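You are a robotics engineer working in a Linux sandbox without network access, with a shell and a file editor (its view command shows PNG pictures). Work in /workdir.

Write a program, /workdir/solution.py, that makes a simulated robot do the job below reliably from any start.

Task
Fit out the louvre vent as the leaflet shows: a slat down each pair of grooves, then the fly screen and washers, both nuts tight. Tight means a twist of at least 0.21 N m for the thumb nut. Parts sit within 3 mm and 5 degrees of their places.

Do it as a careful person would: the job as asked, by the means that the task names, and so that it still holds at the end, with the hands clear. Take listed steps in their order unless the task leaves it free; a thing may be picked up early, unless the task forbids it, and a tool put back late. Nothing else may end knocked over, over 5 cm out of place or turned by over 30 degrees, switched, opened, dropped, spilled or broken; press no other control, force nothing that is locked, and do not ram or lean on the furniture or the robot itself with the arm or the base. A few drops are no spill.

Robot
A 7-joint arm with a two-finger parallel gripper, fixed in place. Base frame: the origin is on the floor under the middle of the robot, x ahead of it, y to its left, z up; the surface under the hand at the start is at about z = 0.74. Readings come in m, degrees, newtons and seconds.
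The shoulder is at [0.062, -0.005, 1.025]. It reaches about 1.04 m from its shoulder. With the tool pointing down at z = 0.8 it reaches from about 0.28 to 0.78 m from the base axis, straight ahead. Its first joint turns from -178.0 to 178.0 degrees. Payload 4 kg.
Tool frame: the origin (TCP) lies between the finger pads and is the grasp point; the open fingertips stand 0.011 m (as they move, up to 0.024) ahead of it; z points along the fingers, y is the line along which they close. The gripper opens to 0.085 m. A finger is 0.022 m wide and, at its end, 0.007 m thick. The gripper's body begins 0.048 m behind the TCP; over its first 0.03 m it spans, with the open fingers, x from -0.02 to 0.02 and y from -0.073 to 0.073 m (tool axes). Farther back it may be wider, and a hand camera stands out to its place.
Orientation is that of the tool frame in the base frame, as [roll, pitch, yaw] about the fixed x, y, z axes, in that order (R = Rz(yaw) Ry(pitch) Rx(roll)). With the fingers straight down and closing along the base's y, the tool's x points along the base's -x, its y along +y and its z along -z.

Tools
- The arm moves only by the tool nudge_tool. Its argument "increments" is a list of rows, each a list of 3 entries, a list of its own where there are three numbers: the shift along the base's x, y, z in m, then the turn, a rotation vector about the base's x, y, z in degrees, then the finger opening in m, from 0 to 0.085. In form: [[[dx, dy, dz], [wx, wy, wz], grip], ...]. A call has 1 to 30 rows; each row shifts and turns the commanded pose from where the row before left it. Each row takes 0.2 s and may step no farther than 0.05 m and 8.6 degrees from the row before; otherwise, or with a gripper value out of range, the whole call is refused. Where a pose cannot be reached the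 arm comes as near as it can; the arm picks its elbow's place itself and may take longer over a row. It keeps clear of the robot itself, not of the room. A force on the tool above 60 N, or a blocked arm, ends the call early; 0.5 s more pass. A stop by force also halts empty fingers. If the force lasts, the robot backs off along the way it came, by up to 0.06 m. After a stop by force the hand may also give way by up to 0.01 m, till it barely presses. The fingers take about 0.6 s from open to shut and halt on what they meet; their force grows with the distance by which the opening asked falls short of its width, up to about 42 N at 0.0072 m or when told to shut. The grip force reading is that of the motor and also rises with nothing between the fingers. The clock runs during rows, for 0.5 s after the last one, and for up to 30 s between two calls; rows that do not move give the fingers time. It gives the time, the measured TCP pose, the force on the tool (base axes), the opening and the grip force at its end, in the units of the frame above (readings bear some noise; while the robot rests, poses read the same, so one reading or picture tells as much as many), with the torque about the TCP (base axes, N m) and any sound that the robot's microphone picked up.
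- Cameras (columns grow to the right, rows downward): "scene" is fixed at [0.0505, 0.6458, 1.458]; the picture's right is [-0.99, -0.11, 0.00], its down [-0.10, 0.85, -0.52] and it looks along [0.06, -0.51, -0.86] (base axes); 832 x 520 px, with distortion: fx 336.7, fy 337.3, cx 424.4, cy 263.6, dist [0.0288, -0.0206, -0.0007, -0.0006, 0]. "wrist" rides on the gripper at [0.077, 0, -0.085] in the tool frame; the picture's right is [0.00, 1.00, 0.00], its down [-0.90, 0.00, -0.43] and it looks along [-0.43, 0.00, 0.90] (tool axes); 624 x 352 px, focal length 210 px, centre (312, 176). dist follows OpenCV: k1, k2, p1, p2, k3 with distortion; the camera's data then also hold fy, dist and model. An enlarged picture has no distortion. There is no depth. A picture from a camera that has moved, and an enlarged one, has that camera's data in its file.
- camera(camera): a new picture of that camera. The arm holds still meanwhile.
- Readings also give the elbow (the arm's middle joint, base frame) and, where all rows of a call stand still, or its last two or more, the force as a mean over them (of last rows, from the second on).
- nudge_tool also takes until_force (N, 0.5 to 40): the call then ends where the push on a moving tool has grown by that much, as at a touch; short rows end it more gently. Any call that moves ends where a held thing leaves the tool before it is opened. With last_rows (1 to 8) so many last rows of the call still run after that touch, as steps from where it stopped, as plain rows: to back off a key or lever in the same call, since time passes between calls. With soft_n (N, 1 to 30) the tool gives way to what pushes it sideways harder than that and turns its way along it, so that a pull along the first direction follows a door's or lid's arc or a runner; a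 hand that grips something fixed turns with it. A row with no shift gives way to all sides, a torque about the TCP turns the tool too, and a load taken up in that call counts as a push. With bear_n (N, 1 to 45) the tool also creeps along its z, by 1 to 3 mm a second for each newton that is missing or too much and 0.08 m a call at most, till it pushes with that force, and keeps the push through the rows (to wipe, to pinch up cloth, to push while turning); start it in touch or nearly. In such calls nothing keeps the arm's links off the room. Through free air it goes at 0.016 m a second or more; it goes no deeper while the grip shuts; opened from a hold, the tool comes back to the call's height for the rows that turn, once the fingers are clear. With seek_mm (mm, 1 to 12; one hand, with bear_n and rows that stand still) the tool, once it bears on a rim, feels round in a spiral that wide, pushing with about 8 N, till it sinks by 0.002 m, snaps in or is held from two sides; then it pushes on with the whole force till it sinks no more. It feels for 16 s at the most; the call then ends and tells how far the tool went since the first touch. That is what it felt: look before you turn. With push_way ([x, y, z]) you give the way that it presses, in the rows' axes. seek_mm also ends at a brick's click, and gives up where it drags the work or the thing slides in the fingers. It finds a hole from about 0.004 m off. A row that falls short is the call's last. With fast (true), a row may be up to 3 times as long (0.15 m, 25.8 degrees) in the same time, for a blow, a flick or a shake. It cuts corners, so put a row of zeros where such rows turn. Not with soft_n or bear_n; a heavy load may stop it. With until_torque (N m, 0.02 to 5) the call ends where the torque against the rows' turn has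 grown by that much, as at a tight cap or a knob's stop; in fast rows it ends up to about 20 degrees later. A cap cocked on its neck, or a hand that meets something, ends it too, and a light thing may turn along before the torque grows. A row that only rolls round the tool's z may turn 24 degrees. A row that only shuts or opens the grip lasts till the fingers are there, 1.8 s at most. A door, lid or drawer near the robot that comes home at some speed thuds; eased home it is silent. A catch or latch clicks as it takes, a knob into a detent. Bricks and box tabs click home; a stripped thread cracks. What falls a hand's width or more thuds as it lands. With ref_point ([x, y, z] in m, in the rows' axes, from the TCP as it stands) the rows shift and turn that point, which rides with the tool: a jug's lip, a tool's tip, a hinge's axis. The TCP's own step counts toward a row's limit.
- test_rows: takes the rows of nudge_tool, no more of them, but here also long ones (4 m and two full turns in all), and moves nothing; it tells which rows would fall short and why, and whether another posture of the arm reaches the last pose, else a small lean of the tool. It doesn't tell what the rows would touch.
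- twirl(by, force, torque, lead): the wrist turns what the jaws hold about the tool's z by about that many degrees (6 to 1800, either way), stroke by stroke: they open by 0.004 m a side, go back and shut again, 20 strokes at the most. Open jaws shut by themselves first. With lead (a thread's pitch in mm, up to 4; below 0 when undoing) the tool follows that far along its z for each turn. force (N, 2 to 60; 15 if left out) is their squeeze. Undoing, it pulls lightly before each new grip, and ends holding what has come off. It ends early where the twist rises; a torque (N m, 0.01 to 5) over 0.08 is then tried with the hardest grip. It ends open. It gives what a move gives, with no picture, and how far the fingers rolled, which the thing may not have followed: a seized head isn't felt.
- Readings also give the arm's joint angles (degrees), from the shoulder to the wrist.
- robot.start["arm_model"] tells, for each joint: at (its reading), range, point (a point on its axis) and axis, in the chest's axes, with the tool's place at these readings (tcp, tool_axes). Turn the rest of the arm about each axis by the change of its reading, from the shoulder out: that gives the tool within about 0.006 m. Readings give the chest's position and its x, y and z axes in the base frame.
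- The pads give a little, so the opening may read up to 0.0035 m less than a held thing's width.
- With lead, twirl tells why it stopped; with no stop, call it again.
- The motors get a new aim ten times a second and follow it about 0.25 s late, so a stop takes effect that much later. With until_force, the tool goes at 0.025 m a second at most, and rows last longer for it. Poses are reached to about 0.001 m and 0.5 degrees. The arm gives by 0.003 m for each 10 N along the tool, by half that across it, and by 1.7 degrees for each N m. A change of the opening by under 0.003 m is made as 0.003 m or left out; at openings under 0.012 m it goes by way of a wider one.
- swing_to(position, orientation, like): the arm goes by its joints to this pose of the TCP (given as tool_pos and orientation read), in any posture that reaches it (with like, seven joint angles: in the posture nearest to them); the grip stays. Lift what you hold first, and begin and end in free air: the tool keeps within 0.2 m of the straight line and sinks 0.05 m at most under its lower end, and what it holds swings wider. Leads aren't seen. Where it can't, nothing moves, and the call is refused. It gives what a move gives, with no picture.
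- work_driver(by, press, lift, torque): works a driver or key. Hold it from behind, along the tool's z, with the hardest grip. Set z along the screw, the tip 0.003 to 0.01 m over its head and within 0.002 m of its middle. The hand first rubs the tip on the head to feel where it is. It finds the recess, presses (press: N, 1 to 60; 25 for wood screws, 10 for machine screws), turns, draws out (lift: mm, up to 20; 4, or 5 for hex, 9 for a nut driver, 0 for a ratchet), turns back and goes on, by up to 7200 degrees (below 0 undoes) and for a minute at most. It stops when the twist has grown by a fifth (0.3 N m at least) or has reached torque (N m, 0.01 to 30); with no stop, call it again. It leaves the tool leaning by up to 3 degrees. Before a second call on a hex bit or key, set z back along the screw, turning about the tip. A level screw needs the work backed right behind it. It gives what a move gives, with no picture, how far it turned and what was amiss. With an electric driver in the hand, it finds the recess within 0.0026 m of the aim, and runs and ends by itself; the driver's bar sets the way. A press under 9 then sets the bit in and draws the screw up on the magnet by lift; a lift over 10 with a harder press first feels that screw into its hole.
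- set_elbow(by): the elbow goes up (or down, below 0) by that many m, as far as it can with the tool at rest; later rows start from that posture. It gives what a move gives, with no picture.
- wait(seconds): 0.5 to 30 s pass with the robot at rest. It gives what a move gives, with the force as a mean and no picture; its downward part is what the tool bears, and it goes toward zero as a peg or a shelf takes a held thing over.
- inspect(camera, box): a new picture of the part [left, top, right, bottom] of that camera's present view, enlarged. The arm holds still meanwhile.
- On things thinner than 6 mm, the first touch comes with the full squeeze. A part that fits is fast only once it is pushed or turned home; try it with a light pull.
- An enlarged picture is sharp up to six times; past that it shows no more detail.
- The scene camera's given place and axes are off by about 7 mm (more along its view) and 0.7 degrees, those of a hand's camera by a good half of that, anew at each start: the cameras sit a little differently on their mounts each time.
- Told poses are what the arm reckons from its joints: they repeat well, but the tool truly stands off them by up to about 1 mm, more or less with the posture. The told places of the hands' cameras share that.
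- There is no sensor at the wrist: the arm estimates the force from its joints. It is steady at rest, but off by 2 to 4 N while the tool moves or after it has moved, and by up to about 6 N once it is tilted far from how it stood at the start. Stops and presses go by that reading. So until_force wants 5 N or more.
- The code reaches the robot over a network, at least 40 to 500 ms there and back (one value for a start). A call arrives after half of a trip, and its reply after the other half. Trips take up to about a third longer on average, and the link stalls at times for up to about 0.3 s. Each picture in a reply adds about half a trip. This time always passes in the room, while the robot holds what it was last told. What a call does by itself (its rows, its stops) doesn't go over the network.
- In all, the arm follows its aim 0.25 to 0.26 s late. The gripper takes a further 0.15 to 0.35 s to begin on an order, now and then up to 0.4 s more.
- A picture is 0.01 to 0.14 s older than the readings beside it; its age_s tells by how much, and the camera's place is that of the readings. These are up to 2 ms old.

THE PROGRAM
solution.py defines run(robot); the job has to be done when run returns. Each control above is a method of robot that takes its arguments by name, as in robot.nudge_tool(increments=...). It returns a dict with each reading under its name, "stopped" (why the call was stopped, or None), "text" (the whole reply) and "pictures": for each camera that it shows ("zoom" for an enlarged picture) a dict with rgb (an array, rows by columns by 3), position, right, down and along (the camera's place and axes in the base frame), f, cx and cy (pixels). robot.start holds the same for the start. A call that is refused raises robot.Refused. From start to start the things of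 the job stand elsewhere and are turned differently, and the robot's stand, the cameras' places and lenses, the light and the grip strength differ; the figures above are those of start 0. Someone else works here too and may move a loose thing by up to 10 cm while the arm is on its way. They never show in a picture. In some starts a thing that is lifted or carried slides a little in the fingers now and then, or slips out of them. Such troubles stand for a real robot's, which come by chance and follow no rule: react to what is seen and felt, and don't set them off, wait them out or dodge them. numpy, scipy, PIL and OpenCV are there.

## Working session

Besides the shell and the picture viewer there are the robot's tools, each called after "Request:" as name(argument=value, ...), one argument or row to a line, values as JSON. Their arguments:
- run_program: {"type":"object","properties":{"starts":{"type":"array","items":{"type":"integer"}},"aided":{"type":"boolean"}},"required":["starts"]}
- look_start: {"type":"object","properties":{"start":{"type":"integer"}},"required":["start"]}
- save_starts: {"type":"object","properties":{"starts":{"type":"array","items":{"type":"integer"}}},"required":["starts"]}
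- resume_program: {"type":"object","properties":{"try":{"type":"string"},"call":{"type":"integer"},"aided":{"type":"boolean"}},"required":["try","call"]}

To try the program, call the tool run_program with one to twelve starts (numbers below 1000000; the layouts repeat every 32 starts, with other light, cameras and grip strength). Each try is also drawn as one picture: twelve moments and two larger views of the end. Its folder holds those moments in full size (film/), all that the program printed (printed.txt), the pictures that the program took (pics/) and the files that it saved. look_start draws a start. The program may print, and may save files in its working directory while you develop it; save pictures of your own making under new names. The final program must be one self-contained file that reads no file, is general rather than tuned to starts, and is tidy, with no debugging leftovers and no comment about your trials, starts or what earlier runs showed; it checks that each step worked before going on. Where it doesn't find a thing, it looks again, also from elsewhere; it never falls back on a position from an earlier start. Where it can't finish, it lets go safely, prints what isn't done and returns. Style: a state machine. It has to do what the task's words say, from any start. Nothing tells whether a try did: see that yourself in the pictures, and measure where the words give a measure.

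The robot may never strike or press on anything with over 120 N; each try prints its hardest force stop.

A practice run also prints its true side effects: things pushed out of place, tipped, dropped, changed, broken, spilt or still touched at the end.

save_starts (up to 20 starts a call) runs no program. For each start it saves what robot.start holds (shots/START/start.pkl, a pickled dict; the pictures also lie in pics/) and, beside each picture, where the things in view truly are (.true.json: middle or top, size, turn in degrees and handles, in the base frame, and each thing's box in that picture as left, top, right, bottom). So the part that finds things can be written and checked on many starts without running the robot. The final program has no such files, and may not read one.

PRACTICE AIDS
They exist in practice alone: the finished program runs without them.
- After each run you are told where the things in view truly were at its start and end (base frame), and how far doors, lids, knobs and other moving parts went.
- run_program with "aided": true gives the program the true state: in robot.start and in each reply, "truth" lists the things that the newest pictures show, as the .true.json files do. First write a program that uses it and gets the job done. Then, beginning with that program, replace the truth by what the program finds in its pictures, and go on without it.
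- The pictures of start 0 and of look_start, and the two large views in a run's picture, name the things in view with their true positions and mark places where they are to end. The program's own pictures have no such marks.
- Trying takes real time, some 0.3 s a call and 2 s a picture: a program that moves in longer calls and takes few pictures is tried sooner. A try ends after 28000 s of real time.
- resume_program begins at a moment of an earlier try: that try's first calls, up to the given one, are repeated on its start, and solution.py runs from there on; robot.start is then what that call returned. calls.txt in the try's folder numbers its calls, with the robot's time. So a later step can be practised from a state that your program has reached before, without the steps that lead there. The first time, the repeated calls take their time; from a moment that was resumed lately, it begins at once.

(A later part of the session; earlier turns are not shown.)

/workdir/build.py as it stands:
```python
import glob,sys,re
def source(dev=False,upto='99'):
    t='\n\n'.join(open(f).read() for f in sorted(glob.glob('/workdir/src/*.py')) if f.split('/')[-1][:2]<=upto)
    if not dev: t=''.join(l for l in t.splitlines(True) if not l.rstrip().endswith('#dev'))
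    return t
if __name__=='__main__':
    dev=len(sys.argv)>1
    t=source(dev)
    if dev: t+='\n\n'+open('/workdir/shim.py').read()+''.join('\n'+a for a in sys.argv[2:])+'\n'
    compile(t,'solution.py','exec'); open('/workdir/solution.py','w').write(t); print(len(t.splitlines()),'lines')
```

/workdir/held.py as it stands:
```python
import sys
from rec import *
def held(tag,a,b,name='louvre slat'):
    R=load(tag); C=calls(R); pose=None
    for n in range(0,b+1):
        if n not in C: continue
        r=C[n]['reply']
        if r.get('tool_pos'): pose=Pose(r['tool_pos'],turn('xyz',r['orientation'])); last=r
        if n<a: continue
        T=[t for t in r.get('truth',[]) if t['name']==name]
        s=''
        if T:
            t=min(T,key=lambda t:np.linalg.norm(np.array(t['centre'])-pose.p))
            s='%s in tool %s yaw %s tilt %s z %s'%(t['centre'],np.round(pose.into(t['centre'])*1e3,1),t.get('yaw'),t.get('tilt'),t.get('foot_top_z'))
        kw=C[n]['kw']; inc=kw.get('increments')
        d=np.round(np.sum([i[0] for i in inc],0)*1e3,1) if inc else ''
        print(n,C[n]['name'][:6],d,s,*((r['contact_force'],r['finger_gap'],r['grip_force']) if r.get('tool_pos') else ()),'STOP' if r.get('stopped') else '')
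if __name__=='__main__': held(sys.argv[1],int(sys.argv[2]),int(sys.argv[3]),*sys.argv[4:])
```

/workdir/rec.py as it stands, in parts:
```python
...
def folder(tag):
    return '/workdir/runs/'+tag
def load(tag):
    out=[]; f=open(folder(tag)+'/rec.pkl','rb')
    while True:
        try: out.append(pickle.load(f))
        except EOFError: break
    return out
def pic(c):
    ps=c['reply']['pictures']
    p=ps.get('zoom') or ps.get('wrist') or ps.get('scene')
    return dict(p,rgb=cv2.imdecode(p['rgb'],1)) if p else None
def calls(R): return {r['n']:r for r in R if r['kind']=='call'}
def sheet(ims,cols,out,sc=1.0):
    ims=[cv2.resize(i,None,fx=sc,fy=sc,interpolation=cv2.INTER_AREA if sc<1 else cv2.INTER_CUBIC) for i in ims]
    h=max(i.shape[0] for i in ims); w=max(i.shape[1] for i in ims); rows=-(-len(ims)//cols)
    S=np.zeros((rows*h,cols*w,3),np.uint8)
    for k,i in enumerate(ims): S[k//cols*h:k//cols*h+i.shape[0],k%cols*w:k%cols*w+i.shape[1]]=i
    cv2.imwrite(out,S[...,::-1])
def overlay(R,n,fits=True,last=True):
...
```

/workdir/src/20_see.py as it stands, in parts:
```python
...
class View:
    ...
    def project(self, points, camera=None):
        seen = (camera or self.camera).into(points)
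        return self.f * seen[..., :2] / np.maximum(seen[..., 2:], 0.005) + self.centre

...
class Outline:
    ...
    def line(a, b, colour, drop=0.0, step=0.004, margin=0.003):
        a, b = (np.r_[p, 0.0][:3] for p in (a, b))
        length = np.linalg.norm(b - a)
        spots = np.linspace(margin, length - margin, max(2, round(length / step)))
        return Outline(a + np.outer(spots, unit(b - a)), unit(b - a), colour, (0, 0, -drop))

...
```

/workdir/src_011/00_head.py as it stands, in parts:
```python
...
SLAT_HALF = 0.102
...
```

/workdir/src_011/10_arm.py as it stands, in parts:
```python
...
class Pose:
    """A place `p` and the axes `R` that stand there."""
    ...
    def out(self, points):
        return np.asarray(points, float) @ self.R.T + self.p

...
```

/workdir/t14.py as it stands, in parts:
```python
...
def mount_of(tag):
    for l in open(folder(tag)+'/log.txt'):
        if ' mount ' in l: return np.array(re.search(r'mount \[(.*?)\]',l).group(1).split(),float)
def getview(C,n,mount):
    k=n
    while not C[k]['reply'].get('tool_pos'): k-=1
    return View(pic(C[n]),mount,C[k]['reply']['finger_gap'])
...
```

Request:
run_program(
  starts=[0,4,5,6,8,12,16,17,18,19,20,21],
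  aided=true,
)

```text
start 0: the program ran to its end; ended at 471 s after 244 calls; force stops 0; side effects: none; picture: runs/014_start0/film.png
truly, at the start (base frame, m): louvre slat middle [0.312, 0.433, 0.775], turned -93.0 degrees; louvre slat middle [0.358, 0.43, 0.775], turned -93.0 degrees; louvre slat middle [0.404, 0.428, 0.775], turned -93.0 degrees; louvre slat middle [0.45, 0.426, 0.775], turned -93.0 degrees; louvre slat middle [0.496, 0.423, 0.775], turned -93.0 degrees; louvre slat middle [0.542, 0.421, 0.775], turned -93.0 degrees; fly screen middle [0.444, -0.16, 0.755], turned -94.0 degrees; rubber washer middle [0.668, -0.256, 0.744], turned 113.0 degrees; rubber washer middle [0.636, 0.091, 0.744], turned 62.0 degrees; thumb nut middle [0.684, -0.162, 0.748], turned -6.0 degrees; thumb nut middle [0.663, -0.037, 0.748], turned -91.0 degrees; louvre frame middle [0.45, 0.15, 0.782], turned -90.0 degrees; slat rack middle [0.427, 0.427, 0.753], turned -93.0 degrees; leaflet middle [0.78, 0.228, 0.873], turned -86.0 degrees
truly, at the end (base frame, m): louvre slat middle [0.364, 0.152, 0.798], turned 89.0 degrees; louvre slat middle [0.358, 0.43, 0.775], turned -93.0 degrees; louvre slat middle [0.404, 0.428, 0.775], turned -93.0 degrees; louvre slat middle [0.45, 0.426, 0.775], turned -93.0 degrees; louvre slat middle [0.496, 0.423, 0.775], turned -93.0 degrees; louvre slat middle [0.542, 0.421, 0.775], turned -93.0 degrees; fly screen middle [0.444, -0.16, 0.755], turned -94.0 degrees; rubber washer middle [0.636, 0.091, 0.744], turned 62.0 degrees; thumb nut middle [0.684, -0.162, 0.748], turned -6.0 degrees; thumb nut middle [0.663, -0.037, 0.748], turned -91.0 degrees; louvre frame middle [0.45, 0.15, 0.782], turned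 -90.0 degrees; slat rack middle [0.427, 0.427, 0.753], turned -93.0 degrees; leaflet middle [0.78, 0.228, 0.873], turned -86.0 degrees
setback: the fingers did not close on the slat
setback: a slat had to be pressed home
setback: a slat had to be pressed home
setback: a slat had to be pressed home
setback: a slat had to be pressed home
setback: a slat had to be pressed home
setback: a slat had to be pressed home
setback: a slat had to be pressed home
setback: a slat had to be pressed home
not done: slat 1, slat 2, slat 3, slat 4, slat 5, slat 6, fly screen, left washer, left nut, tightening the left nut, right washer, right nut, tightening the right nut

start 4: the program ran to its end; ended at 868 s after 553 calls; force stops 0; side effects: none; picture: runs/014_start4/film.png
truly, at the start (base frame, m): louvre slat middle [0.388, 0.349, 0.775], turned -89.0 degrees; louvre slat middle [0.434, 0.35, 0.775], turned -89.0 degrees; louvre slat middle [0.48, 0.351, 0.775], turned -89.0 degrees; louvre slat middle [0.526, 0.352, 0.775], turned -89.0 degrees; louvre slat middle [0.572, 0.354, 0.775], turned -89.0 degrees; louvre slat middle [0.618, 0.355, 0.775], turned -89.0 degrees; fly screen middle [0.503, -0.224, 0.755], turned -88.0 degrees; rubber washer middle [0.711, 0.134, 0.744], turned 145.0 degrees; rubber washer middle [0.755, -0.231, 0.744], turned 124.0 degrees; thumb nut middle [0.542, -0.418, 0.748], turned -72.0 degrees; thumb nut middle [0.749, -0.291, 0.748], turned -160.0 degrees; louvre frame middle [0.5, 0.05, 0.782], turned -90.0 degrees; slat rack middle [0.503, 0.352, 0.753], turned -89.0 degrees
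truly, at the end (base frame, m): louvre slat middle [0.415, 0.051, 0.77], turned 90.0 degrees; louvre slat middle [0.507, 0.043, 0.806], turned 80.0 degrees; louvre slat middle [0.449, 0.05, 0.77], turned 90.0 degrees; louvre slat middle [0.483, 0.05, 0.77], turned 90.0 degrees; louvre slat middle [0.529, 0.043, 0.772], turned 73.0 degrees; louvre slat middle [0.497, 0.045, 0.788], turned 64.0 degrees; fly screen middle [0.503, -0.224, 0.755], turned -88.0 degrees; rubber washer middle [0.711, 0.134, 0.744], turned 145.0 degrees; thumb nut middle [0.542, -0.418, 0.748], turned -72.0 degrees; slat rack middle [0.503, 0.352, 0.753], turned -89.0 degrees
setback: the fingers did not close on the slat
setback: the fingers did not close on the slat
setback: no slat stands in the rack
setback: no slat stands in the rack
setback: the fingers did not close on the slat
setback: no slat stands in the rack
setback: no slat stands in the rack
setback: no slat stands in the rack
setback: no slat stands in the rack
not done: slat 3, slat 4, slat 5, slat 6, fly screen, left washer, left nut, tightening the left nut, right washer, right nut, tightening the right nut

start 5: the program ran to its end; ended at 852 s after 410 calls; force stops 0; side effects: none; picture: runs/014_start5/film.png
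truly, at the start (base frame, m): louvre slat middle [0.431, 0.443, 0.775], turned -96.0 degrees; louvre slat middle [0.477, 0.438, 0.775], turned -96.0 degrees; louvre slat middle [0.523, 0.434, 0.775], turned -96.0 degrees; louvre slat middle [0.569, 0.429, 0.775], turned -96.0 degrees; louvre slat middle [0.614, 0.424, 0.775], turned -96.0 degrees; louvre slat middle [0.66, 0.42, 0.775], turned -96.0 degrees; fly screen middle [0.498, -0.176, 0.755], turned -88.0 degrees; rubber washer middle [0.704, -0.083, 0.744], turned 50.0 degrees; rubber washer middle [0.693, -0.028, 0.744], turned 174.0 degrees; thumb nut middle [0.752, 0.109, 0.748], turned 11.0 degrees; thumb nut middle [0.698, -0.14, 0.748], turned 6.0 degrees; louvre frame middle [0.55, 0.15, 0.782], turned -90.0 degrees; slat rack middle [0.546, 0.431, 0.753], turned -96.0 degrees
truly, at the end (base frame, m): louvre slat middle [0.499, 0.15, 0.77], turned 90.0 degrees; louvre slat middle [0.465, 0.416, 0.793], turned -85.0 degrees; louvre slat middle [0.465, 0.149, 0.77], turned 90.0 degrees; louvre slat middle [0.533, 0.15, 0.77], turned 90.0 degrees; louvre slat middle [0.557, 0.151, 0.798], turned 93.0 degrees; louvre slat middle [0.709, 0.411, 0.743], turned -96.0 degrees; fly screen middle [0.498, -0.176, 0.755], turned -88.0 degrees; rubber washer middle [0.704, -0.083, 0.744], turned 50.0 degrees; rubber washer middle [0.693, -0.028, 0.744], turned 174.0 degrees; thumb nut middle [0.752, 0.109, 0.748], turned 11.0 degrees; thumb nut middle [0.698, -0.14, 0.748], turned 6.0 degrees; slat rack middle [0.546, 0.431, 0.753], turned -96.0 degrees; louvre frame middle [0.55, 0.15, 0.782], turned -90.0 degrees
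setback: the part slipped out of the fingers
setback: the fingers did not close on the slat
setback: the part slipped out of the fingers
setback: the part slipped out of the fingers
setback: no slat stands in the rack
setback: no slat stands in the rack
setback: no slat stands in the rack
setback: no slat stands in the rack
setback: no slat stands in the rack
setback: no slat stands in the rack
not done: slat 4, slat 5, slat 6, fly screen, left washer, left nut, tightening the left nut, right washer, right nut, tightening the right nut

start 6: the program ran to its end; ended at 1135 s after 526 calls; force stops 0; side effects: none; picture: runs/014_start6/film.png
truly, at the start (base frame, m): louvre slat middle [0.319, 0.304, 0.775], turned -99.0 degrees; louvre slat middle [0.365, 0.297, 0.775], turned -99.0 degrees; louvre slat middle [0.41, 0.29, 0.775], turned -99.0 degrees; louvre slat middle [0.456, 0.283, 0.775], turned -99.0 degrees; louvre slat middle [0.501, 0.276, 0.775], turned -99.0 degrees; louvre slat middle [0.547, 0.269, 0.775], turned -99.0 degrees; fly screen middle [0.379, -0.335, 0.755], turned -67.0 degrees; rubber washer middle [0.609, -0.225, 0.744], turned -47.0 degrees; rubber washer middle [0.663, -0.241, 0.744], turned 4.0 degrees; thumb nut middle [0.665, -0.407, 0.748], turned -56.0 degrees; thumb nut middle [0.608, -0.174, 0.748], turned -118.0 degrees; louvre frame middle [0.4, 0.0, 0.782], turned -90.0 degrees
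truly, at the end (base frame, m): louvre slat middle [0.451, 0.001, 0.77], turned 90.0 degrees; louvre slat middle [0.485, 0.0, 0.77], turned 90.0 degrees; louvre slat middle [0.417, 0.0, 0.77], turned 90.0 degrees; louvre slat middle [0.383, 0.001, 0.77], turned 90.0 degrees; louvre slat middle [0.349, 0.0, 0.77], turned 90.0 degrees; louvre slat middle [0.315, 0.0, 0.77], turned 90.0 degrees; fly screen middle [0.399, 0.0, 0.81], turned -90.0 degrees; rubber washer middle [0.4, 0.114, 0.807], turned -74.0 degrees; rubber washer middle [0.4, -0.113, 0.807], turned 112.0 degrees; thumb nut middle [0.4, -0.114, 0.819], turned 52.0 degrees; thumb nut middle [0.4, 0.114, 0.819], turned 142.0 degrees; louvre frame middle [0.4, 0.0, 0.782], turned -90.0 degrees; slat rack middle [0.433, 0.286, 0.753], turned -99.0 degrees; leaflet middle [0.74, 0.088, 0.873], turned -88.0 degrees
done: six slats, the fly screen and both washers are in place, and both nuts are tight

start 8: the program ran to its end; ended at 859 s after 490 calls; force stops 0; side effects: none; picture: runs/014_start8/film.png
truly, at the start (base frame, m): louvre slat middle [0.313, 0.475, 0.775], turned -69.0 degrees; louvre slat middle [0.356, 0.492, 0.775], turned -69.0 degrees; louvre slat middle [0.399, 0.508, 0.775], turned -69.0 degrees; louvre slat middle [0.442, 0.525, 0.775], turned -69.0 degrees; louvre slat middle [0.485, 0.541, 0.775], turned -69.0 degrees; louvre slat middle [0.528, 0.557, 0.775], turned -69.0 degrees; fly screen middle [0.405, -0.176, 0.755], turned 79.0 degrees; rubber washer middle [0.597, -0.119, 0.744], turned 24.0 degrees; rubber washer middle [0.642, 0.24, 0.744], turned -123.0 degrees; thumb nut middle [0.759, -0.108, 0.748], turned -158.0 degrees; thumb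 nut middle [0.637, 0.018, 0.748], turned -146.0 degrees; louvre frame middle [0.45, 0.2, 0.782], turned -90.0 degrees; leaflet middle [0.822, 0.196, 0.873], turned -91.0 degrees
truly, at the end (base frame, m): louvre slat middle [0.313, 0.475, 0.775], turned -69.0 degrees; louvre slat middle [0.365, 0.2, 0.77], turned 90.0 degrees; louvre slat middle [0.394, 0.2, 0.798], turned 91.0 degrees; louvre slat middle [0.425, 0.202, 0.803], turned 93.0 degrees; louvre slat middle [0.448, 0.199, 0.804], turned 103.0 degrees; louvre slat middle [0.45, 0.201, 0.809], turned 101.0 degrees; fly screen middle [0.405, -0.176, 0.755], turned 79.0 degrees; rubber washer middle [0.597, -0.119, 0.744], turned 24.0 degrees; rubber washer middle [0.642, 0.24, 0.744], turned -123.0 degrees; thumb nut middle [0.759, -0.108, 0.748], turned -158.0 degrees; thumb nut middle [0.637, 0.018, 0.748], turned -146.0 degrees; louvre frame middle [0.45, 0.2, 0.782], turned -90.0 degrees; slat rack middle [0.421, 0.516, 0.753], turned -69.0 degrees; leaflet middle [0.822, 0.196, 0.873], turned -91.0 degrees
setback: the fingers did not close on the slat
setback: the fingers did not close on the slat
setback: a slat had to be pressed home
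setback: a slat had to be pressed home
setback: a slat had to be pressed home
setback: the fingers did not close on the slat
setback: the fingers did not close on the slat
setback: a slat had to be pressed home
setback: a slat had to be pressed home
setback: a slat had to be pressed home
setback: a slat had to be pressed home
setback: a slat had to be pressed home
setback: a slat had to be pressed home
setback: a slat had to be pressed home
not done: slat 2, slat 3, slat 4, slat 5, slat 6, fly screen, left washer, left nut, tightening the left nut, right washer, right nut, tightening the right nut

start 12: the program ran to its end; ended at 1114 s after 513 calls; force stops 0; side effects: none; picture: runs/014_start12/film.png
truly, at the start (base frame, m): louvre slat middle [0.338, 0.468, 0.775], turned -87.0 degrees; louvre slat middle [0.383, 0.47, 0.775], turned -87.0 degrees; louvre slat middle [0.429, 0.473, 0.775], turned -87.0 degrees; louvre slat middle [0.475, 0.476, 0.775], turned -87.0 degrees; louvre slat middle [0.521, 0.478, 0.775], turned -87.0 degrees; louvre slat middle [0.567, 0.481, 0.775], turned -87.0 degrees; fly screen middle [0.419, -0.096, 0.755], turned -2.0 degrees; rubber washer middle [0.632, 0.075, 0.744], turned -122.0 degrees; rubber washer middle [0.503, -0.278, 0.744], turned 88.0 degrees; thumb nut middle [0.702, -0.074, 0.748], turned 38.0 degrees; thumb nut middle [0.642, 0.184, 0.748], turned -76.0 degrees; louvre frame middle [0.45, 0.2, 0.782], turned -90.0 degrees; slat rack middle [0.452, 0.474, 0.753], turned -87.0 degrees
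truly, at the end (base frame, m): louvre slat middle [0.365, 0.2, 0.77], turned 90.0 degrees; louvre slat middle [0.399, 0.199, 0.77], turned 90.0 degrees; louvre slat middle [0.433, 0.201, 0.77], turned 90.0 degrees; louvre slat middle [0.467, 0.2, 0.77], turned 90.0 degrees; louvre slat middle [0.501, 0.2, 0.77], turned 90.0 degrees; louvre slat middle [0.535, 0.2, 0.77], turned 90.0 degrees; fly screen middle [0.45, 0.2, 0.81], turned -90.0 degrees; rubber washer middle [0.45, 0.087, 0.807], turned -157.0 degrees; thumb nut middle [0.45, 0.086, 0.819], turned -129.0 degrees; thumb nut middle [0.45, 0.314, 0.819], turned 171.0 degrees; louvre frame middle [0.45, 0.2, 0.782], turned -90.0 degrees; slat rack middle [0.452, 0.474, 0.753], turned -87.0 degrees
done: six slats, the fly screen and both washers are in place, and both nuts are tight

start 16: the program ran to its end; ended at 1152 s after 554 calls; force stops 0; side effects: none; picture: runs/014_start16/film.png
truly, at the start (base frame, m): louvre slat middle [0.409, 0.399, 0.775], turned -77.0 degrees; louvre slat middle [0.454, 0.41, 0.775], turned -77.0 degrees; louvre slat middle [0.499, 0.42, 0.775], turned -77.0 degrees; louvre slat middle [0.544, 0.43, 0.775], turned -77.0 degrees; louvre slat middle [0.589, 0.44, 0.775], turned -77.0 degrees; louvre slat middle [0.633, 0.45, 0.775], turned -77.0 degrees; fly screen middle [0.437, -0.193, 0.755], turned -88.0 degrees; rubber washer middle [0.673, -0.067, 0.744], turned 108.0 degrees; rubber washer middle [0.669, -0.167, 0.744], turned -10.0 degrees; thumb nut middle [0.617, -0.307, 0.748], turned -136.0 degrees; thumb nut middle [0.713, -0.225, 0.748], turned 117.0 degrees; louvre frame middle [0.5, 0.1, 0.782], turned -90.0 degrees
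truly, at the end (base frame, m): louvre slat middle [0.415, 0.099, 0.77], turned 90.0 degrees; louvre slat middle [0.449, 0.099, 0.77], turned 90.0 degrees; louvre slat middle [0.483, 0.099, 0.77], turned 90.0 degrees; louvre slat middle [0.517, 0.101, 0.77], turned 90.0 degrees; louvre slat middle [0.551, 0.1, 0.77], turned 90.0 degrees; louvre slat middle [0.585, 0.1, 0.77], turned 90.0 degrees; fly screen middle [0.5, 0.1, 0.81], turned -90.0 degrees; rubber washer middle [0.5, 0.214, 0.807], turned 75.0 degrees; rubber washer middle [0.499, -0.014, 0.807], turned 98.0 degrees; thumb nut middle [0.5, -0.014, 0.819], turned -38.0 degrees; thumb nut middle [0.5, 0.214, 0.819], turned 27.0 degrees; louvre frame middle [0.5, 0.1, 0.782], turned -90.0 degrees; slat rack middle [0.521, 0.425, 0.753], turned -77.0 degrees; leaflet middle [0.852, 0.117, 0.873], turned -94.0 degrees
done: six slats, the fly screen and both washers are in place, and both nuts are tight

start 17: the program ran to its end; ended at 1259 s after 785 calls; force stops 0; side effects: none; picture: runs/014_start17/film.png
truly, at the start (base frame, m): louvre slat middle [0.374, 0.392, 0.775], turned -66.0 degrees; louvre slat middle [0.416, 0.41, 0.775], turned -66.0 degrees; louvre slat middle [0.459, 0.429, 0.775], turned -66.0 degrees; louvre slat middle [0.501, 0.447, 0.775], turned -66.0 degrees; louvre slat middle [0.543, 0.465, 0.775], turned -66.0 degrees; louvre slat middle [0.585, 0.484, 0.775], turned -66.0 degrees; fly screen middle [0.416, -0.21, 0.755], turned -102.0 degrees; rubber washer middle [0.634, -0.127, 0.744], turned -19.0 degrees; rubber washer middle [0.636, 0.248, 0.744], turned -128.0 degrees; thumb nut middle [0.574, -0.021, 0.748], turned -121.0 degrees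; thumb nut middle [0.628, -0.287, 0.748], turned -102.0 degrees; louvre frame middle [0.45, 0.15, 0.782], turned -90.0 degrees; slat rack middle [0.48, 0.438, 0.753], turned -66.0 degrees; leaflet middle [0.79, 0.183, 0.873], turned -87.0 degrees
truly, at the end (base frame, m): louvre slat middle [0.365, 0.15, 0.77], turned 90.0 degrees; louvre slat middle [0.399, 0.15, 0.77], turned 90.0 degrees; louvre slat middle [0.433, 0.151, 0.77], turned 90.0 degrees; louvre slat middle [0.467, 0.15, 0.77], turned 90.0 degrees; louvre slat middle [0.501, 0.15, 0.77], turned 90.0 degrees; louvre slat middle [0.535, 0.149, 0.77], turned 90.0 degrees; fly screen middle [0.451, 0.15, 0.81], turned -90.0 degrees; rubber washer middle [0.449, 0.264, 0.807], turned -97.0 degrees; rubber washer middle [0.636, 0.248, 0.744], turned -128.0 degrees; thumb nut middle [0.574, -0.021, 0.748], turned -121.0 degrees; thumb nut middle [0.628, -0.287, 0.748], turned -102.0 degrees; leaflet middle [0.79, 0.183, 0.873], turned -87.0 degrees; louvre frame middle [0.45, 0.15, 0.782], turned -90.0 degrees; slat rack middle [0.479, 0.437, 0.753], turned -67.0 degrees
setback: the washer is not where it was
setback: the washer is not where it was
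setback: the washer is not where it was
setback: the washer is not where it was
setback: the washer is not where it was
setback: the washer is not where it was
setback: the washer is not where it was
setback: the washer is not where it was
setback: the washer is not where it was
setback: the washer is not where it was
setback: the washer is not where it was
setback: the washer is not where it was
setback: the washer is not where it was
setback: the washer is not where it was
setback: the washer is not where it was
setback: the washer is not where it was
not done: left nut, tightening the left nut, right washer, right nut, tightening the right nut

start 18: the program ran to its end; ended at 984 s after 615 calls; force stops 0; side effects: none; picture: runs/014_start18/film.png
truly, at the start (base frame, m): louvre slat middle [0.279, 0.328, 0.775], turned -90.0 degrees; louvre slat middle [0.325, 0.328, 0.775], turned -90.0 degrees; louvre slat middle [0.371, 0.328, 0.775], turned -90.0 degrees; louvre slat middle [0.417, 0.328, 0.775], turned -90.0 degrees; louvre slat middle [0.463, 0.328, 0.775], turned -90.0 degrees; louvre slat middle [0.509, 0.328, 0.775], turned -90.0 degrees; fly screen middle [0.4, -0.288, 0.755], turned 172.0 degrees; rubber washer middle [0.7, -0.169, 0.744], turned 20.0 degrees; rubber washer middle [0.648, -0.057, 0.744], turned 163.0 degrees; thumb nut middle [0.584, -0.114, 0.748], turned -80.0 degrees; thumb nut middle [0.647, -0.149, 0.748], turned -176.0 degrees; slat rack middle [0.394, 0.328, 0.753], turned -90.0 degrees; louvre frame middle [0.45, 0.05, 0.782], turned -90.0 degrees
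truly, at the end (base frame, m): louvre slat middle [0.279, 0.328, 0.775], turned -90.0 degrees; louvre slat middle [0.472, 0.06, 0.801], turned 91.0 degrees; louvre slat middle [0.371, 0.316, 0.784], turned -89.0 degrees; louvre slat middle [0.399, 0.049, 0.77], turned 90.0 degrees; louvre slat middle [0.365, 0.05, 0.77], turned 90.0 degrees; louvre slat middle [0.44, 0.043, 0.772], turned 82.0 degrees; fly screen middle [0.4, -0.288, 0.755], turned 172.0 degrees; thumb nut middle [0.584, -0.114, 0.748], turned -80.0 degrees; slat rack middle [0.394, 0.328, 0.753], turned -90.0 degrees; louvre frame middle [0.45, 0.05, 0.782], turned -90.0 degrees
setback: the fingers did not close on the slat
setback: the fingers did not close on the slat
setback: a slat had to be pressed home
setback: a slat had to be pressed home
setback: a slat had to be pressed home
setback: a slat had to be pressed home
setback: a slat had to be pressed home
setback: the slat does not enter its grooves
setback: the slat does not enter its grooves
not done: slat 3, slat 4, slat 5, slat 6, fly screen, left washer, left nut, tightening the left nut, right washer, right nut, tightening the right nut

start 19: the program ran to its end; ended at 2087 s after 1257 calls; force stops 0; side effects: none; picture: runs/014_start19/film.png
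truly, at the start (base frame, m): louvre slat middle [0.379, 0.419, 0.775], turned -106.0 degrees; louvre slat middle [0.423, 0.406, 0.775], turned -106.0 degrees; louvre slat middle [0.467, 0.393, 0.775], turned -106.0 degrees; louvre slat middle [0.511, 0.38, 0.775], turned -106.0 degrees; louvre slat middle [0.555, 0.367, 0.775], turned -106.0 degrees; louvre slat middle [0.599, 0.354, 0.775], turned -106.0 degrees; fly screen middle [0.459, -0.215, 0.755], turned -177.0 degrees; rubber washer middle [0.646, 0.142, 0.744], turned -83.0 degrees; rubber washer middle [0.633, -0.21, 0.744], turned -6.0 degrees; thumb nut middle [0.731, -0.186, 0.748], turned 2.0 degrees; thumb nut middle [0.763, -0.293, 0.748], turned 130.0 degrees; slat rack middle [0.489, 0.387, 0.753], turned -106.0 degrees; louvre frame middle [0.45, 0.1, 0.782], turned -90.0 degrees; leaflet middle [0.778, 0.166, 0.873], turned -89.0 degrees
truly, at the end (base frame, m): louvre slat middle [0.365, 0.101, 0.77], turned 90.0 degrees; louvre slat middle [0.418, 0.393, 0.775], turned -106.0 degrees; louvre slat middle [0.399, 0.101, 0.77], turned 90.0 degrees; louvre slat middle [0.418, 0.101, 0.798], turned 95.0 degrees; louvre slat middle [0.465, 0.101, 0.801], turned 90.0 degrees; louvre slat middle [0.493, 0.101, 0.802], turned 93.0 degrees; fly screen middle [0.459, -0.215, 0.755], turned -177.0 degrees; rubber washer middle [0.646, 0.142, 0.744], turned -83.0 degrees; rubber washer middle [0.633, -0.21, 0.744], turned -6.0 degrees; thumb nut middle [0.731, -0.186, 0.748], turned 2.0 degrees; thumb nut middle [0.763, -0.293, 0.748], turned 130.0 degrees; slat rack middle [0.489, 0.387, 0.753], turned -106.0 degrees; louvre frame middle [0.45, 0.1, 0.782], turned -90.0 degrees; leaflet middle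 [0.778, 0.166, 0.873], turned -89.0 degrees
setback: the slat is not where it was
setback: the fingers did not close on the slat
setback: the slat is not where it was
setback: the fingers did not close on the slat
setback: a slat had to be pressed home
setback: a slat had to be pressed home
setback: the fingers did not close on the slat
setback: no slat stands in the rack
setback: a slat had to be pressed home
setback: the slat does not enter its grooves
setback: the slat does not enter its grooves
setback: the slat does not enter its grooves
setback: the slat does not enter its grooves
setback: the slat does not enter its grooves
setback: the slat does not enter its grooves
not done: slat 3, slat 4, slat 5, slat 6, fly screen, left washer, left nut, tightening the left nut, right washer, right nut, tightening the right nut

start 20: the program ran to its end; ended at 1283 s after 590 calls; force stops 0; side effects: none; picture: runs/014_start20/film.png
truly, at the start (base frame, m): louvre slat middle [0.413, 0.459, 0.775], turned -93.0 degrees; louvre slat middle [0.459, 0.457, 0.775], turned -93.0 degrees; louvre slat middle [0.505, 0.455, 0.775], turned -93.0 degrees; louvre slat middle [0.551, 0.453, 0.775], turned -93.0 degrees; louvre slat middle [0.596, 0.451, 0.775], turned -93.0 degrees; louvre slat middle [0.642, 0.449, 0.775], turned -93.0 degrees; fly screen middle [0.506, -0.241, 0.755], turned 1.0 degrees; rubber washer middle [0.572, -0.017, 0.744], turned 85.0 degrees; rubber washer middle [0.72, -0.094, 0.744], turned -6.0 degrees; thumb nut middle [0.762, -0.319, 0.748], turned 136.0 degrees; thumb nut middle [0.669, -0.091, 0.748], turned 89.0 degrees; slat rack middle [0.528, 0.454, 0.753], turned -93.0 degrees; louvre frame middle [0.55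, 0.15, 0.782], turned -90.0 degrees
truly, at the end (base frame, m): louvre slat middle [0.465, 0.151, 0.77], turned 90.0 degrees; louvre slat middle [0.635, 0.151, 0.77], turned 90.0 degrees; louvre slat middle [0.601, 0.151, 0.77], turned 90.0 degrees; louvre slat middle [0.499, 0.151, 0.77], turned 90.0 degrees; louvre slat middle [0.533, 0.15, 0.77], turned 90.0 degrees; louvre slat middle [0.567, 0.151, 0.77], turned 90.0 degrees; fly screen middle [0.549, 0.151, 0.81], turned 90.0 degrees; rubber washer middle [0.55, 0.036, 0.807], turned -97.0 degrees; thumb nut middle [0.55, 0.036, 0.819], turned -123.0 degrees; thumb nut middle [0.55, 0.264, 0.819], turned -5.0 degrees; louvre frame middle [0.55, 0.15, 0.782], turned -90.0 degrees; slat rack middle [0.528, 0.454, 0.753], turned -93.0 degrees; leaflet middle [0.86, 0.203, 0.873], turned -91.0 degrees
setback: no slat stands in the rack
setback: no slat stands in the rack
setback: no slat stands in the rack
setback: a slat had to be pressed home
setback: a slat had to be pressed home
done: six slats, the fly screen and both washers are in place, and both nuts are tight

start 21: the program ran to its end; ended at 628 s after 336 calls; force stops 0; side effects: none; picture: runs/014_start21/film.png
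truly, at the start (base frame, m): louvre slat middle [0.373, 0.389, 0.775], turned -96.0 degrees; louvre slat middle [0.419, 0.384, 0.775], turned -96.0 degrees; louvre slat middle [0.464, 0.379, 0.775], turned -96.0 degrees; louvre slat middle [0.51, 0.374, 0.775], turned -96.0 degrees; louvre slat middle [0.556, 0.369, 0.775], turned -96.0 degrees; louvre slat middle [0.602, 0.365, 0.775], turned -96.0 degrees; fly screen middle [0.457, -0.26, 0.755], turned -169.0 degrees; rubber washer middle [0.76, -0.265, 0.744], turned 134.0 degrees; rubber washer middle [0.735, -0.372, 0.744], turned 21.0 degrees; thumb nut middle [0.659, -0.201, 0.748], turned 73.0 degrees; thumb nut middle [0.622, -0.082, 0.748], turned 7.0 degrees; slat rack middle [0.487, 0.377, 0.753], turned -96.0 degrees; louvre frame middle [0.5, 0.1, 0.782], turned -90.0 degrees
truly, at the end (base frame, m): louvre slat middle [0.415, 0.1, 0.77], turned 90.0 degrees; louvre slat middle [0.419, 0.384, 0.775], turned -96.0 degrees; louvre slat middle [0.449, 0.1, 0.77], turned 90.0 degrees; louvre slat middle [0.487, 0.103, 0.798], turned 95.0 degrees; louvre slat middle [0.556, 0.369, 0.775], turned -96.0 degrees; louvre slat middle [0.602, 0.365, 0.775], turned -96.0 degrees; fly screen middle [0.457, -0.26, 0.755], turned -169.0 degrees; rubber washer middle [0.76, -0.265, 0.744], turned 134.0 degrees; rubber washer middle [0.735, -0.372, 0.744], turned 21.0 degrees; thumb nut middle [0.659, -0.201, 0.748], turned 73.0 degrees; thumb nut middle [0.622, -0.082, 0.748], turned 7.0 degrees; louvre frame middle [0.5, 0.1, 0.782], turned -90.0 degrees; slat rack middle [0.487, 0.377, 0.753], turned -96.0 degrees; leaflet middle [0.846, 0.017, 0.873], turned -90.0 degrees
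setback: the part slipped out of the fingers
setback: the slat is not where it was
setback: the fingers did not close on the slat
setback: a slat had to be pressed home
setback: a slat had to be pressed home
setback: a slat had to be pressed home
setback: a slat had to be pressed home
setback: a slat had to be pressed home
setback: a slat had to be pressed home
setback: a slat had to be pressed home
not done: slat 3, slat 4, slat 5, slat 6, fly screen, left washer, left nut, tightening the left nut, right washer, right nut, tightening the right nut
```

```bash
cd /workdir; n=$(grep -m1 'STATE square_slat' runs/014_start0/log.txt | cut -d' ' -f1); python held.py 014_start0 $n $((n+12)) | cut -c1-170; for s in 4 5 8 21; do n=$(grep -m1 'STATE square_slat' runs/014_start$s/log.txt | cut -d' ' -f1); echo $s; python held.py 014_start$s $((n+2)) $((n+4)) | cut -c1-170; done; grep -h DROP runs/014_*/log.txt; grep -c 'STATE square' runs/014_*/log.txt | tr '\n' ' '
```

```text
60 inspec  [0.325, 0.149, 0.861] in tool [-20.5   0.1  35.8] yaw 89.0 tilt 35 z [0.836, 0.886] 
61 nudge_ [ 13.2   1.4 -28.2] [0.338, 0.151, 0.832] in tool [-21.2   0.   35. ] yaw 89.0 tilt 35 z [0.807, 0.858] [-0.3, -0.7, -2.2] 0.0061 40.9 
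62 nudge_ [ 11.5   0.5 -15.7] [0.349, 0.151, 0.819] in tool [-20.2   0.1  35.2] yaw 90.0 tilt 35 z [0.795, 0.843] [-2.1, -2.5, 2.0] 0.0061 40.6 
63 nudge_ [0. 0. 0.] [0.348, 0.152, 0.818] in tool [-20.7   1.5  34.9] yaw 90.0 tilt 39 z [0.795, 0.841] [0.3, -1.4, -1.1] 0.013 0.2 
64 nudge_ [ 0.1 -0.3 -1.6] [0.348, 0.152, 0.817] in tool [-21.1   0.5  33.4] yaw 90.0 tilt 41 z [0.795, 0.839] [-1.0, 0.3, -0.4] 0.013 0.6 
65 nudge_ [0.2 0.1 0.1] [0.348, 0.152, 0.817] in tool [-20.3   0.5  34. ] yaw 90.0 tilt 42 z [0.795, 0.839] [1.0, -1.5, 0.2] 0.013 0.1 
66 nudge_ [ 0.3 -0.6  0.1] [0.35, 0.152, 0.817] in tool [-21.3  -0.3  33.8] yaw 91.0 tilt 43 z [0.795, 0.839] [-0.6, -1.8, -1.7] 0.013 0.3 
67 nudge_ [-0.4  0.1  0.2] [0.35, 0.152, 0.817] in tool [-21.1  -0.5  34.1] yaw 91.0 tilt 44 z [0.795, 0.838] [0.3, -0.3, -1.6] 0.013 0.4 
68 nudge_ [-0.3  0.1  0.1] [0.35, 0.152, 0.816] in tool [-21.8  -0.7  35.4] yaw 91.0 tilt 45 z [0.795, 0.838] [0.6, -1.1, -2.1] 0.013 0.1 
69 nudge_ [0.3 0.1 0.1] [0.351, 0.152, 0.816] in tool [-22.1  -0.9  35.5] yaw 90.0 tilt 45 z [0.795, 0.838] [0.0, -0.7, -0.2] 0.013 0.6 
70 nudge_ [-0.1 -0.1  0.1] [0.351, 0.152, 0.816] in tool [-21.9  -1.3  35.9] yaw 90.0 tilt 46 z [0.795, 0.837] [0.6, 1.4, -0.3] 0.013 0.4 
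71 nudge_ [0. 0. 0.] [0.353, 0.152, 0.818] in tool [-22.3  -1.7  36.2] yaw 91.0 tilt 40 z [0.795, 0.84] [1.5, 0.0, 4.5] 0.0065 40.8 
72 wait  [0.353, 0.152, 0.818] in tool [-22.4  -1.7  36.2] yaw 91.0 tilt 39 z [0.795, 0.841] [1.4, 0.2, 4.8] 0.0065 40.8 
4
209 nudge_ [ 11.3   0.1 -16.2] [0.5, 0.049, 0.819] in tool [-12.   -0.1  36.3] yaw 90.0 tilt 35 z [0.795, 0.843] [-0.1, 1.1, 1.3] 0.006 38.7 
210 nudge_ [0. 0. 0.] [0.499, 0.05, 0.818] in tool [-12.7   0.9  35.1] yaw 90.0 tilt 40 z [0.795, 0.84] [-0.5, 1.2, 0.9] 0.0128 0.2 
211 nudge_ [-0.2  0.1  0.4] [0.499, 0.05, 0.818] in tool [-12.9   1.7  35.8] yaw 90.0 tilt 39 z [0.795, 0.841] [-0.5, 1.2, 0.9] 0.0128 0.0 
5
240 nudge_ [ 12.2  -0.1 -15.5] [0.553, 0.151, 0.819] in tool [-14.2  -0.2  41.4] yaw 90.0 tilt 36 z [0.795, 0.842] [3.7, 0.7, 2.1] 0.0059 41.1 STOP
241 nudge_ [0. 0. 0.] [0.551, 0.15, 0.817] in tool [-14.7   0.3  40.7] yaw 90.0 tilt 42 z [0.795, 0.839] [0.7, 1.4, 1.1] 0.0129 0.0 
242 nudge_ [ 1.4 -0.1 -2. ] [0.553, 0.15, 0.816] in tool [-14.9  -0.8  40.5] yaw 90.0 tilt 45 z [0.795, 0.837] [1.8, 1.4, 0.8] 0.0129 0.4 
8
90 nudge_ [ 11.6   0.6 -15.5] [0.384, 0.201, 0.819] in tool [-13.6  -0.3  39.5] yaw 89.0 tilt 35 z [0.795, 0.843] [-2.3, 2.8, 6.0] 0.0059 34.3 
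91 nudge_ [0. 0. 0.] [0.382, 0.201, 0.818] in tool [-13.7   1.8  39. ] yaw 89.0 tilt 39 z [0.795, 0.841] [-1.5, 3.2, 2.3] 0.0128 0.3 
92 nudge_ [ 0.1 -0.  -1.8] [0.384, 0.201, 0.817] in tool [-13.   -0.7  37.7] yaw 90.0 tilt 43 z [0.795, 0.838] [-1.0, 2.8, 1.3] 0.0128 0.2 
21
219 nudge_ [ 11.6   0.1 -15.5] [0.469, 0.101, 0.819] in tool [-14.5  -0.3  39.2] yaw 90.0 tilt 36 z [0.795, 0.842] [-1.3, 0.2, 3.4] 0.006 29.0 
220 nudge_ [0. 0. 0.] [0.468, 0.101, 0.818] in tool [-14.7   1.1  39.2] yaw 90.0 tilt 39 z [0.795, 0.841] [0.9, 0.4, -1.7] 0.0127 0.0 
221 nudge_ [-0.1 -0.3 -2.3] [0.477, 0.101, 0.81] in tool [-17.8  -5.   45.4] yaw 94.0 tilt 52 z [0.786, 0.833] [-0.2, 2.0, -1.4] 0.0127 0.5 
100 186s DROP at [0.4642 0.3805 0.8914] lifted [0.0005 0.0002 0.0795] carry_slat
41 98s DROP at [0.4615 0.4035 0.9075] lifted [-0.0166 -0.0346 0.0953] carry_slat
281 577s DROP at [0.6607 0.4196 0.8513] lifted [-0.0003 -0.0001 0.0392] carry_slat
321 651s DROP at [0.6610 0.4190 0.8927] lifted [0.0003 0.0002 0.0805] carry_slat
runs/014_start0/log.txt:3 runs/014_start12/log.txt:1 runs/014_start16/log.txt:2 runs/014_start17/log.txt:0 runs/014_start18/log.txt:15 runs/014_start19/log.txt:41 runs/014_start20/log.txt:0 runs/014_start21/log.txt:1 runs/014_start4/log.txt:8 runs/014_start5/log.txt:1 runs/014_start6/log.txt:1 runs/014_start8/log.txt:7 
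```

```bash
cd /workdir && cat > t20.py <<'E'
from rec import *
ims=[]
for tag in ['014_start0','014_start5','014_start8','014_start12','014_start21','014_start19']:
    R=load(tag); C=calls(R)
    n=[int(l.split()[0]) for l in open(folder(tag)+'/log.txt') if 'slat shift' in l][0]
    ims+= [overlay(R,n-1,False),overlay(R,n,False)]
sheet(ims,4,'v1.png',0.78)
E
python t20.py
```

```text
(no output)
```

View /workdir/v1.png

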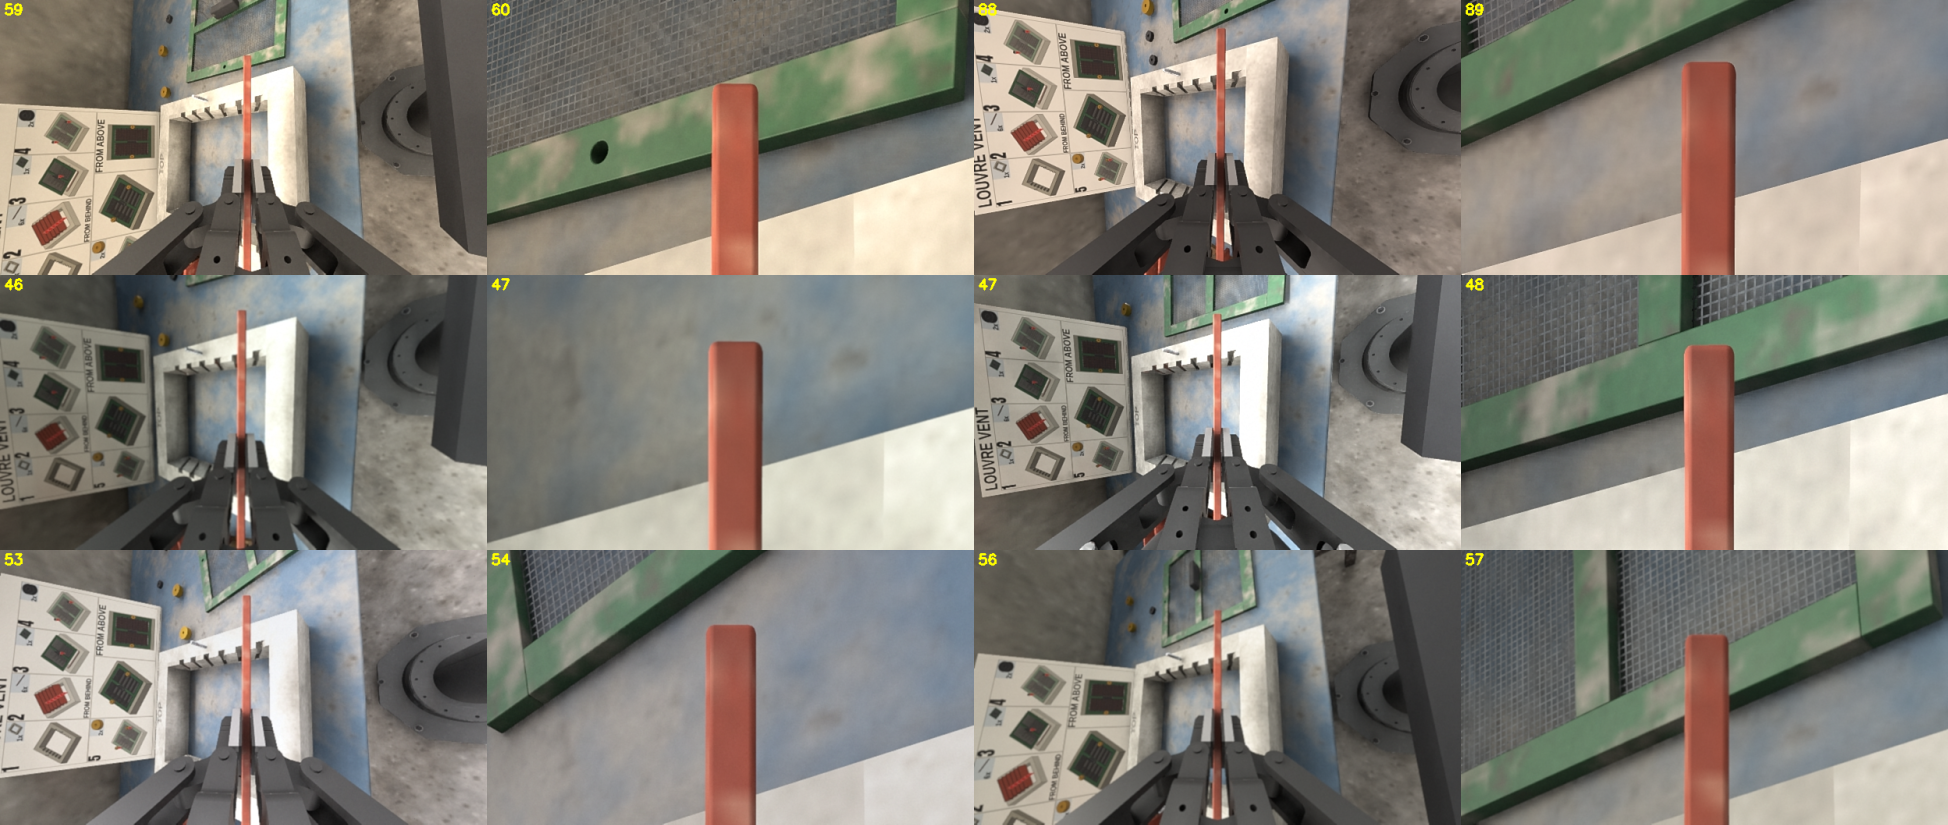

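```bash
cd /workdir && cat > t20.py <<'E'
from t14 import *
ims=[]
import glob
for d in sorted(glob.glob('runs/014_*'))+sorted(glob.glob('runs/013_*')):
    tag=d[5:]
    R=load(tag); C=calls(R); m=mount_of(tag)
    ns=[int(l.split()[0]) for l in open(folder(tag)+'/log.txt') if 'slat shift' in l]
    for n in ns[:1]+ns[2:3]:
        F=[r for r in R if r['kind']=='fit' and r['n']==n]
        if not F: continue
        pose=Pose(*F[0]['pose']); v=getview(C,n-1,m); im=pic(C[n-1])['rgb']
        c=v.project(pose.out([-SLAT_HALF,0,0])); x,y=np.round(c).astype(int)
        crop=cv2.getRectSubPix(im,(40,64),(float(x),float(y))); crop=cv2.resize(crop,None,fx=4,fy=4,interpolation=cv2.INTER_CUBIC)
        cv2.line(crop,(0,128),(20,128),(0,255,0)); cv2.putText(crop,'%s %.1f'%(tag[9:],m[0]),(2,14),0,0.5,(255,255,0),1)
        ims.append(crop)
sheet(ims[:48],12,'v1.png')
E
python t20.py
```

```text
(no output)
```

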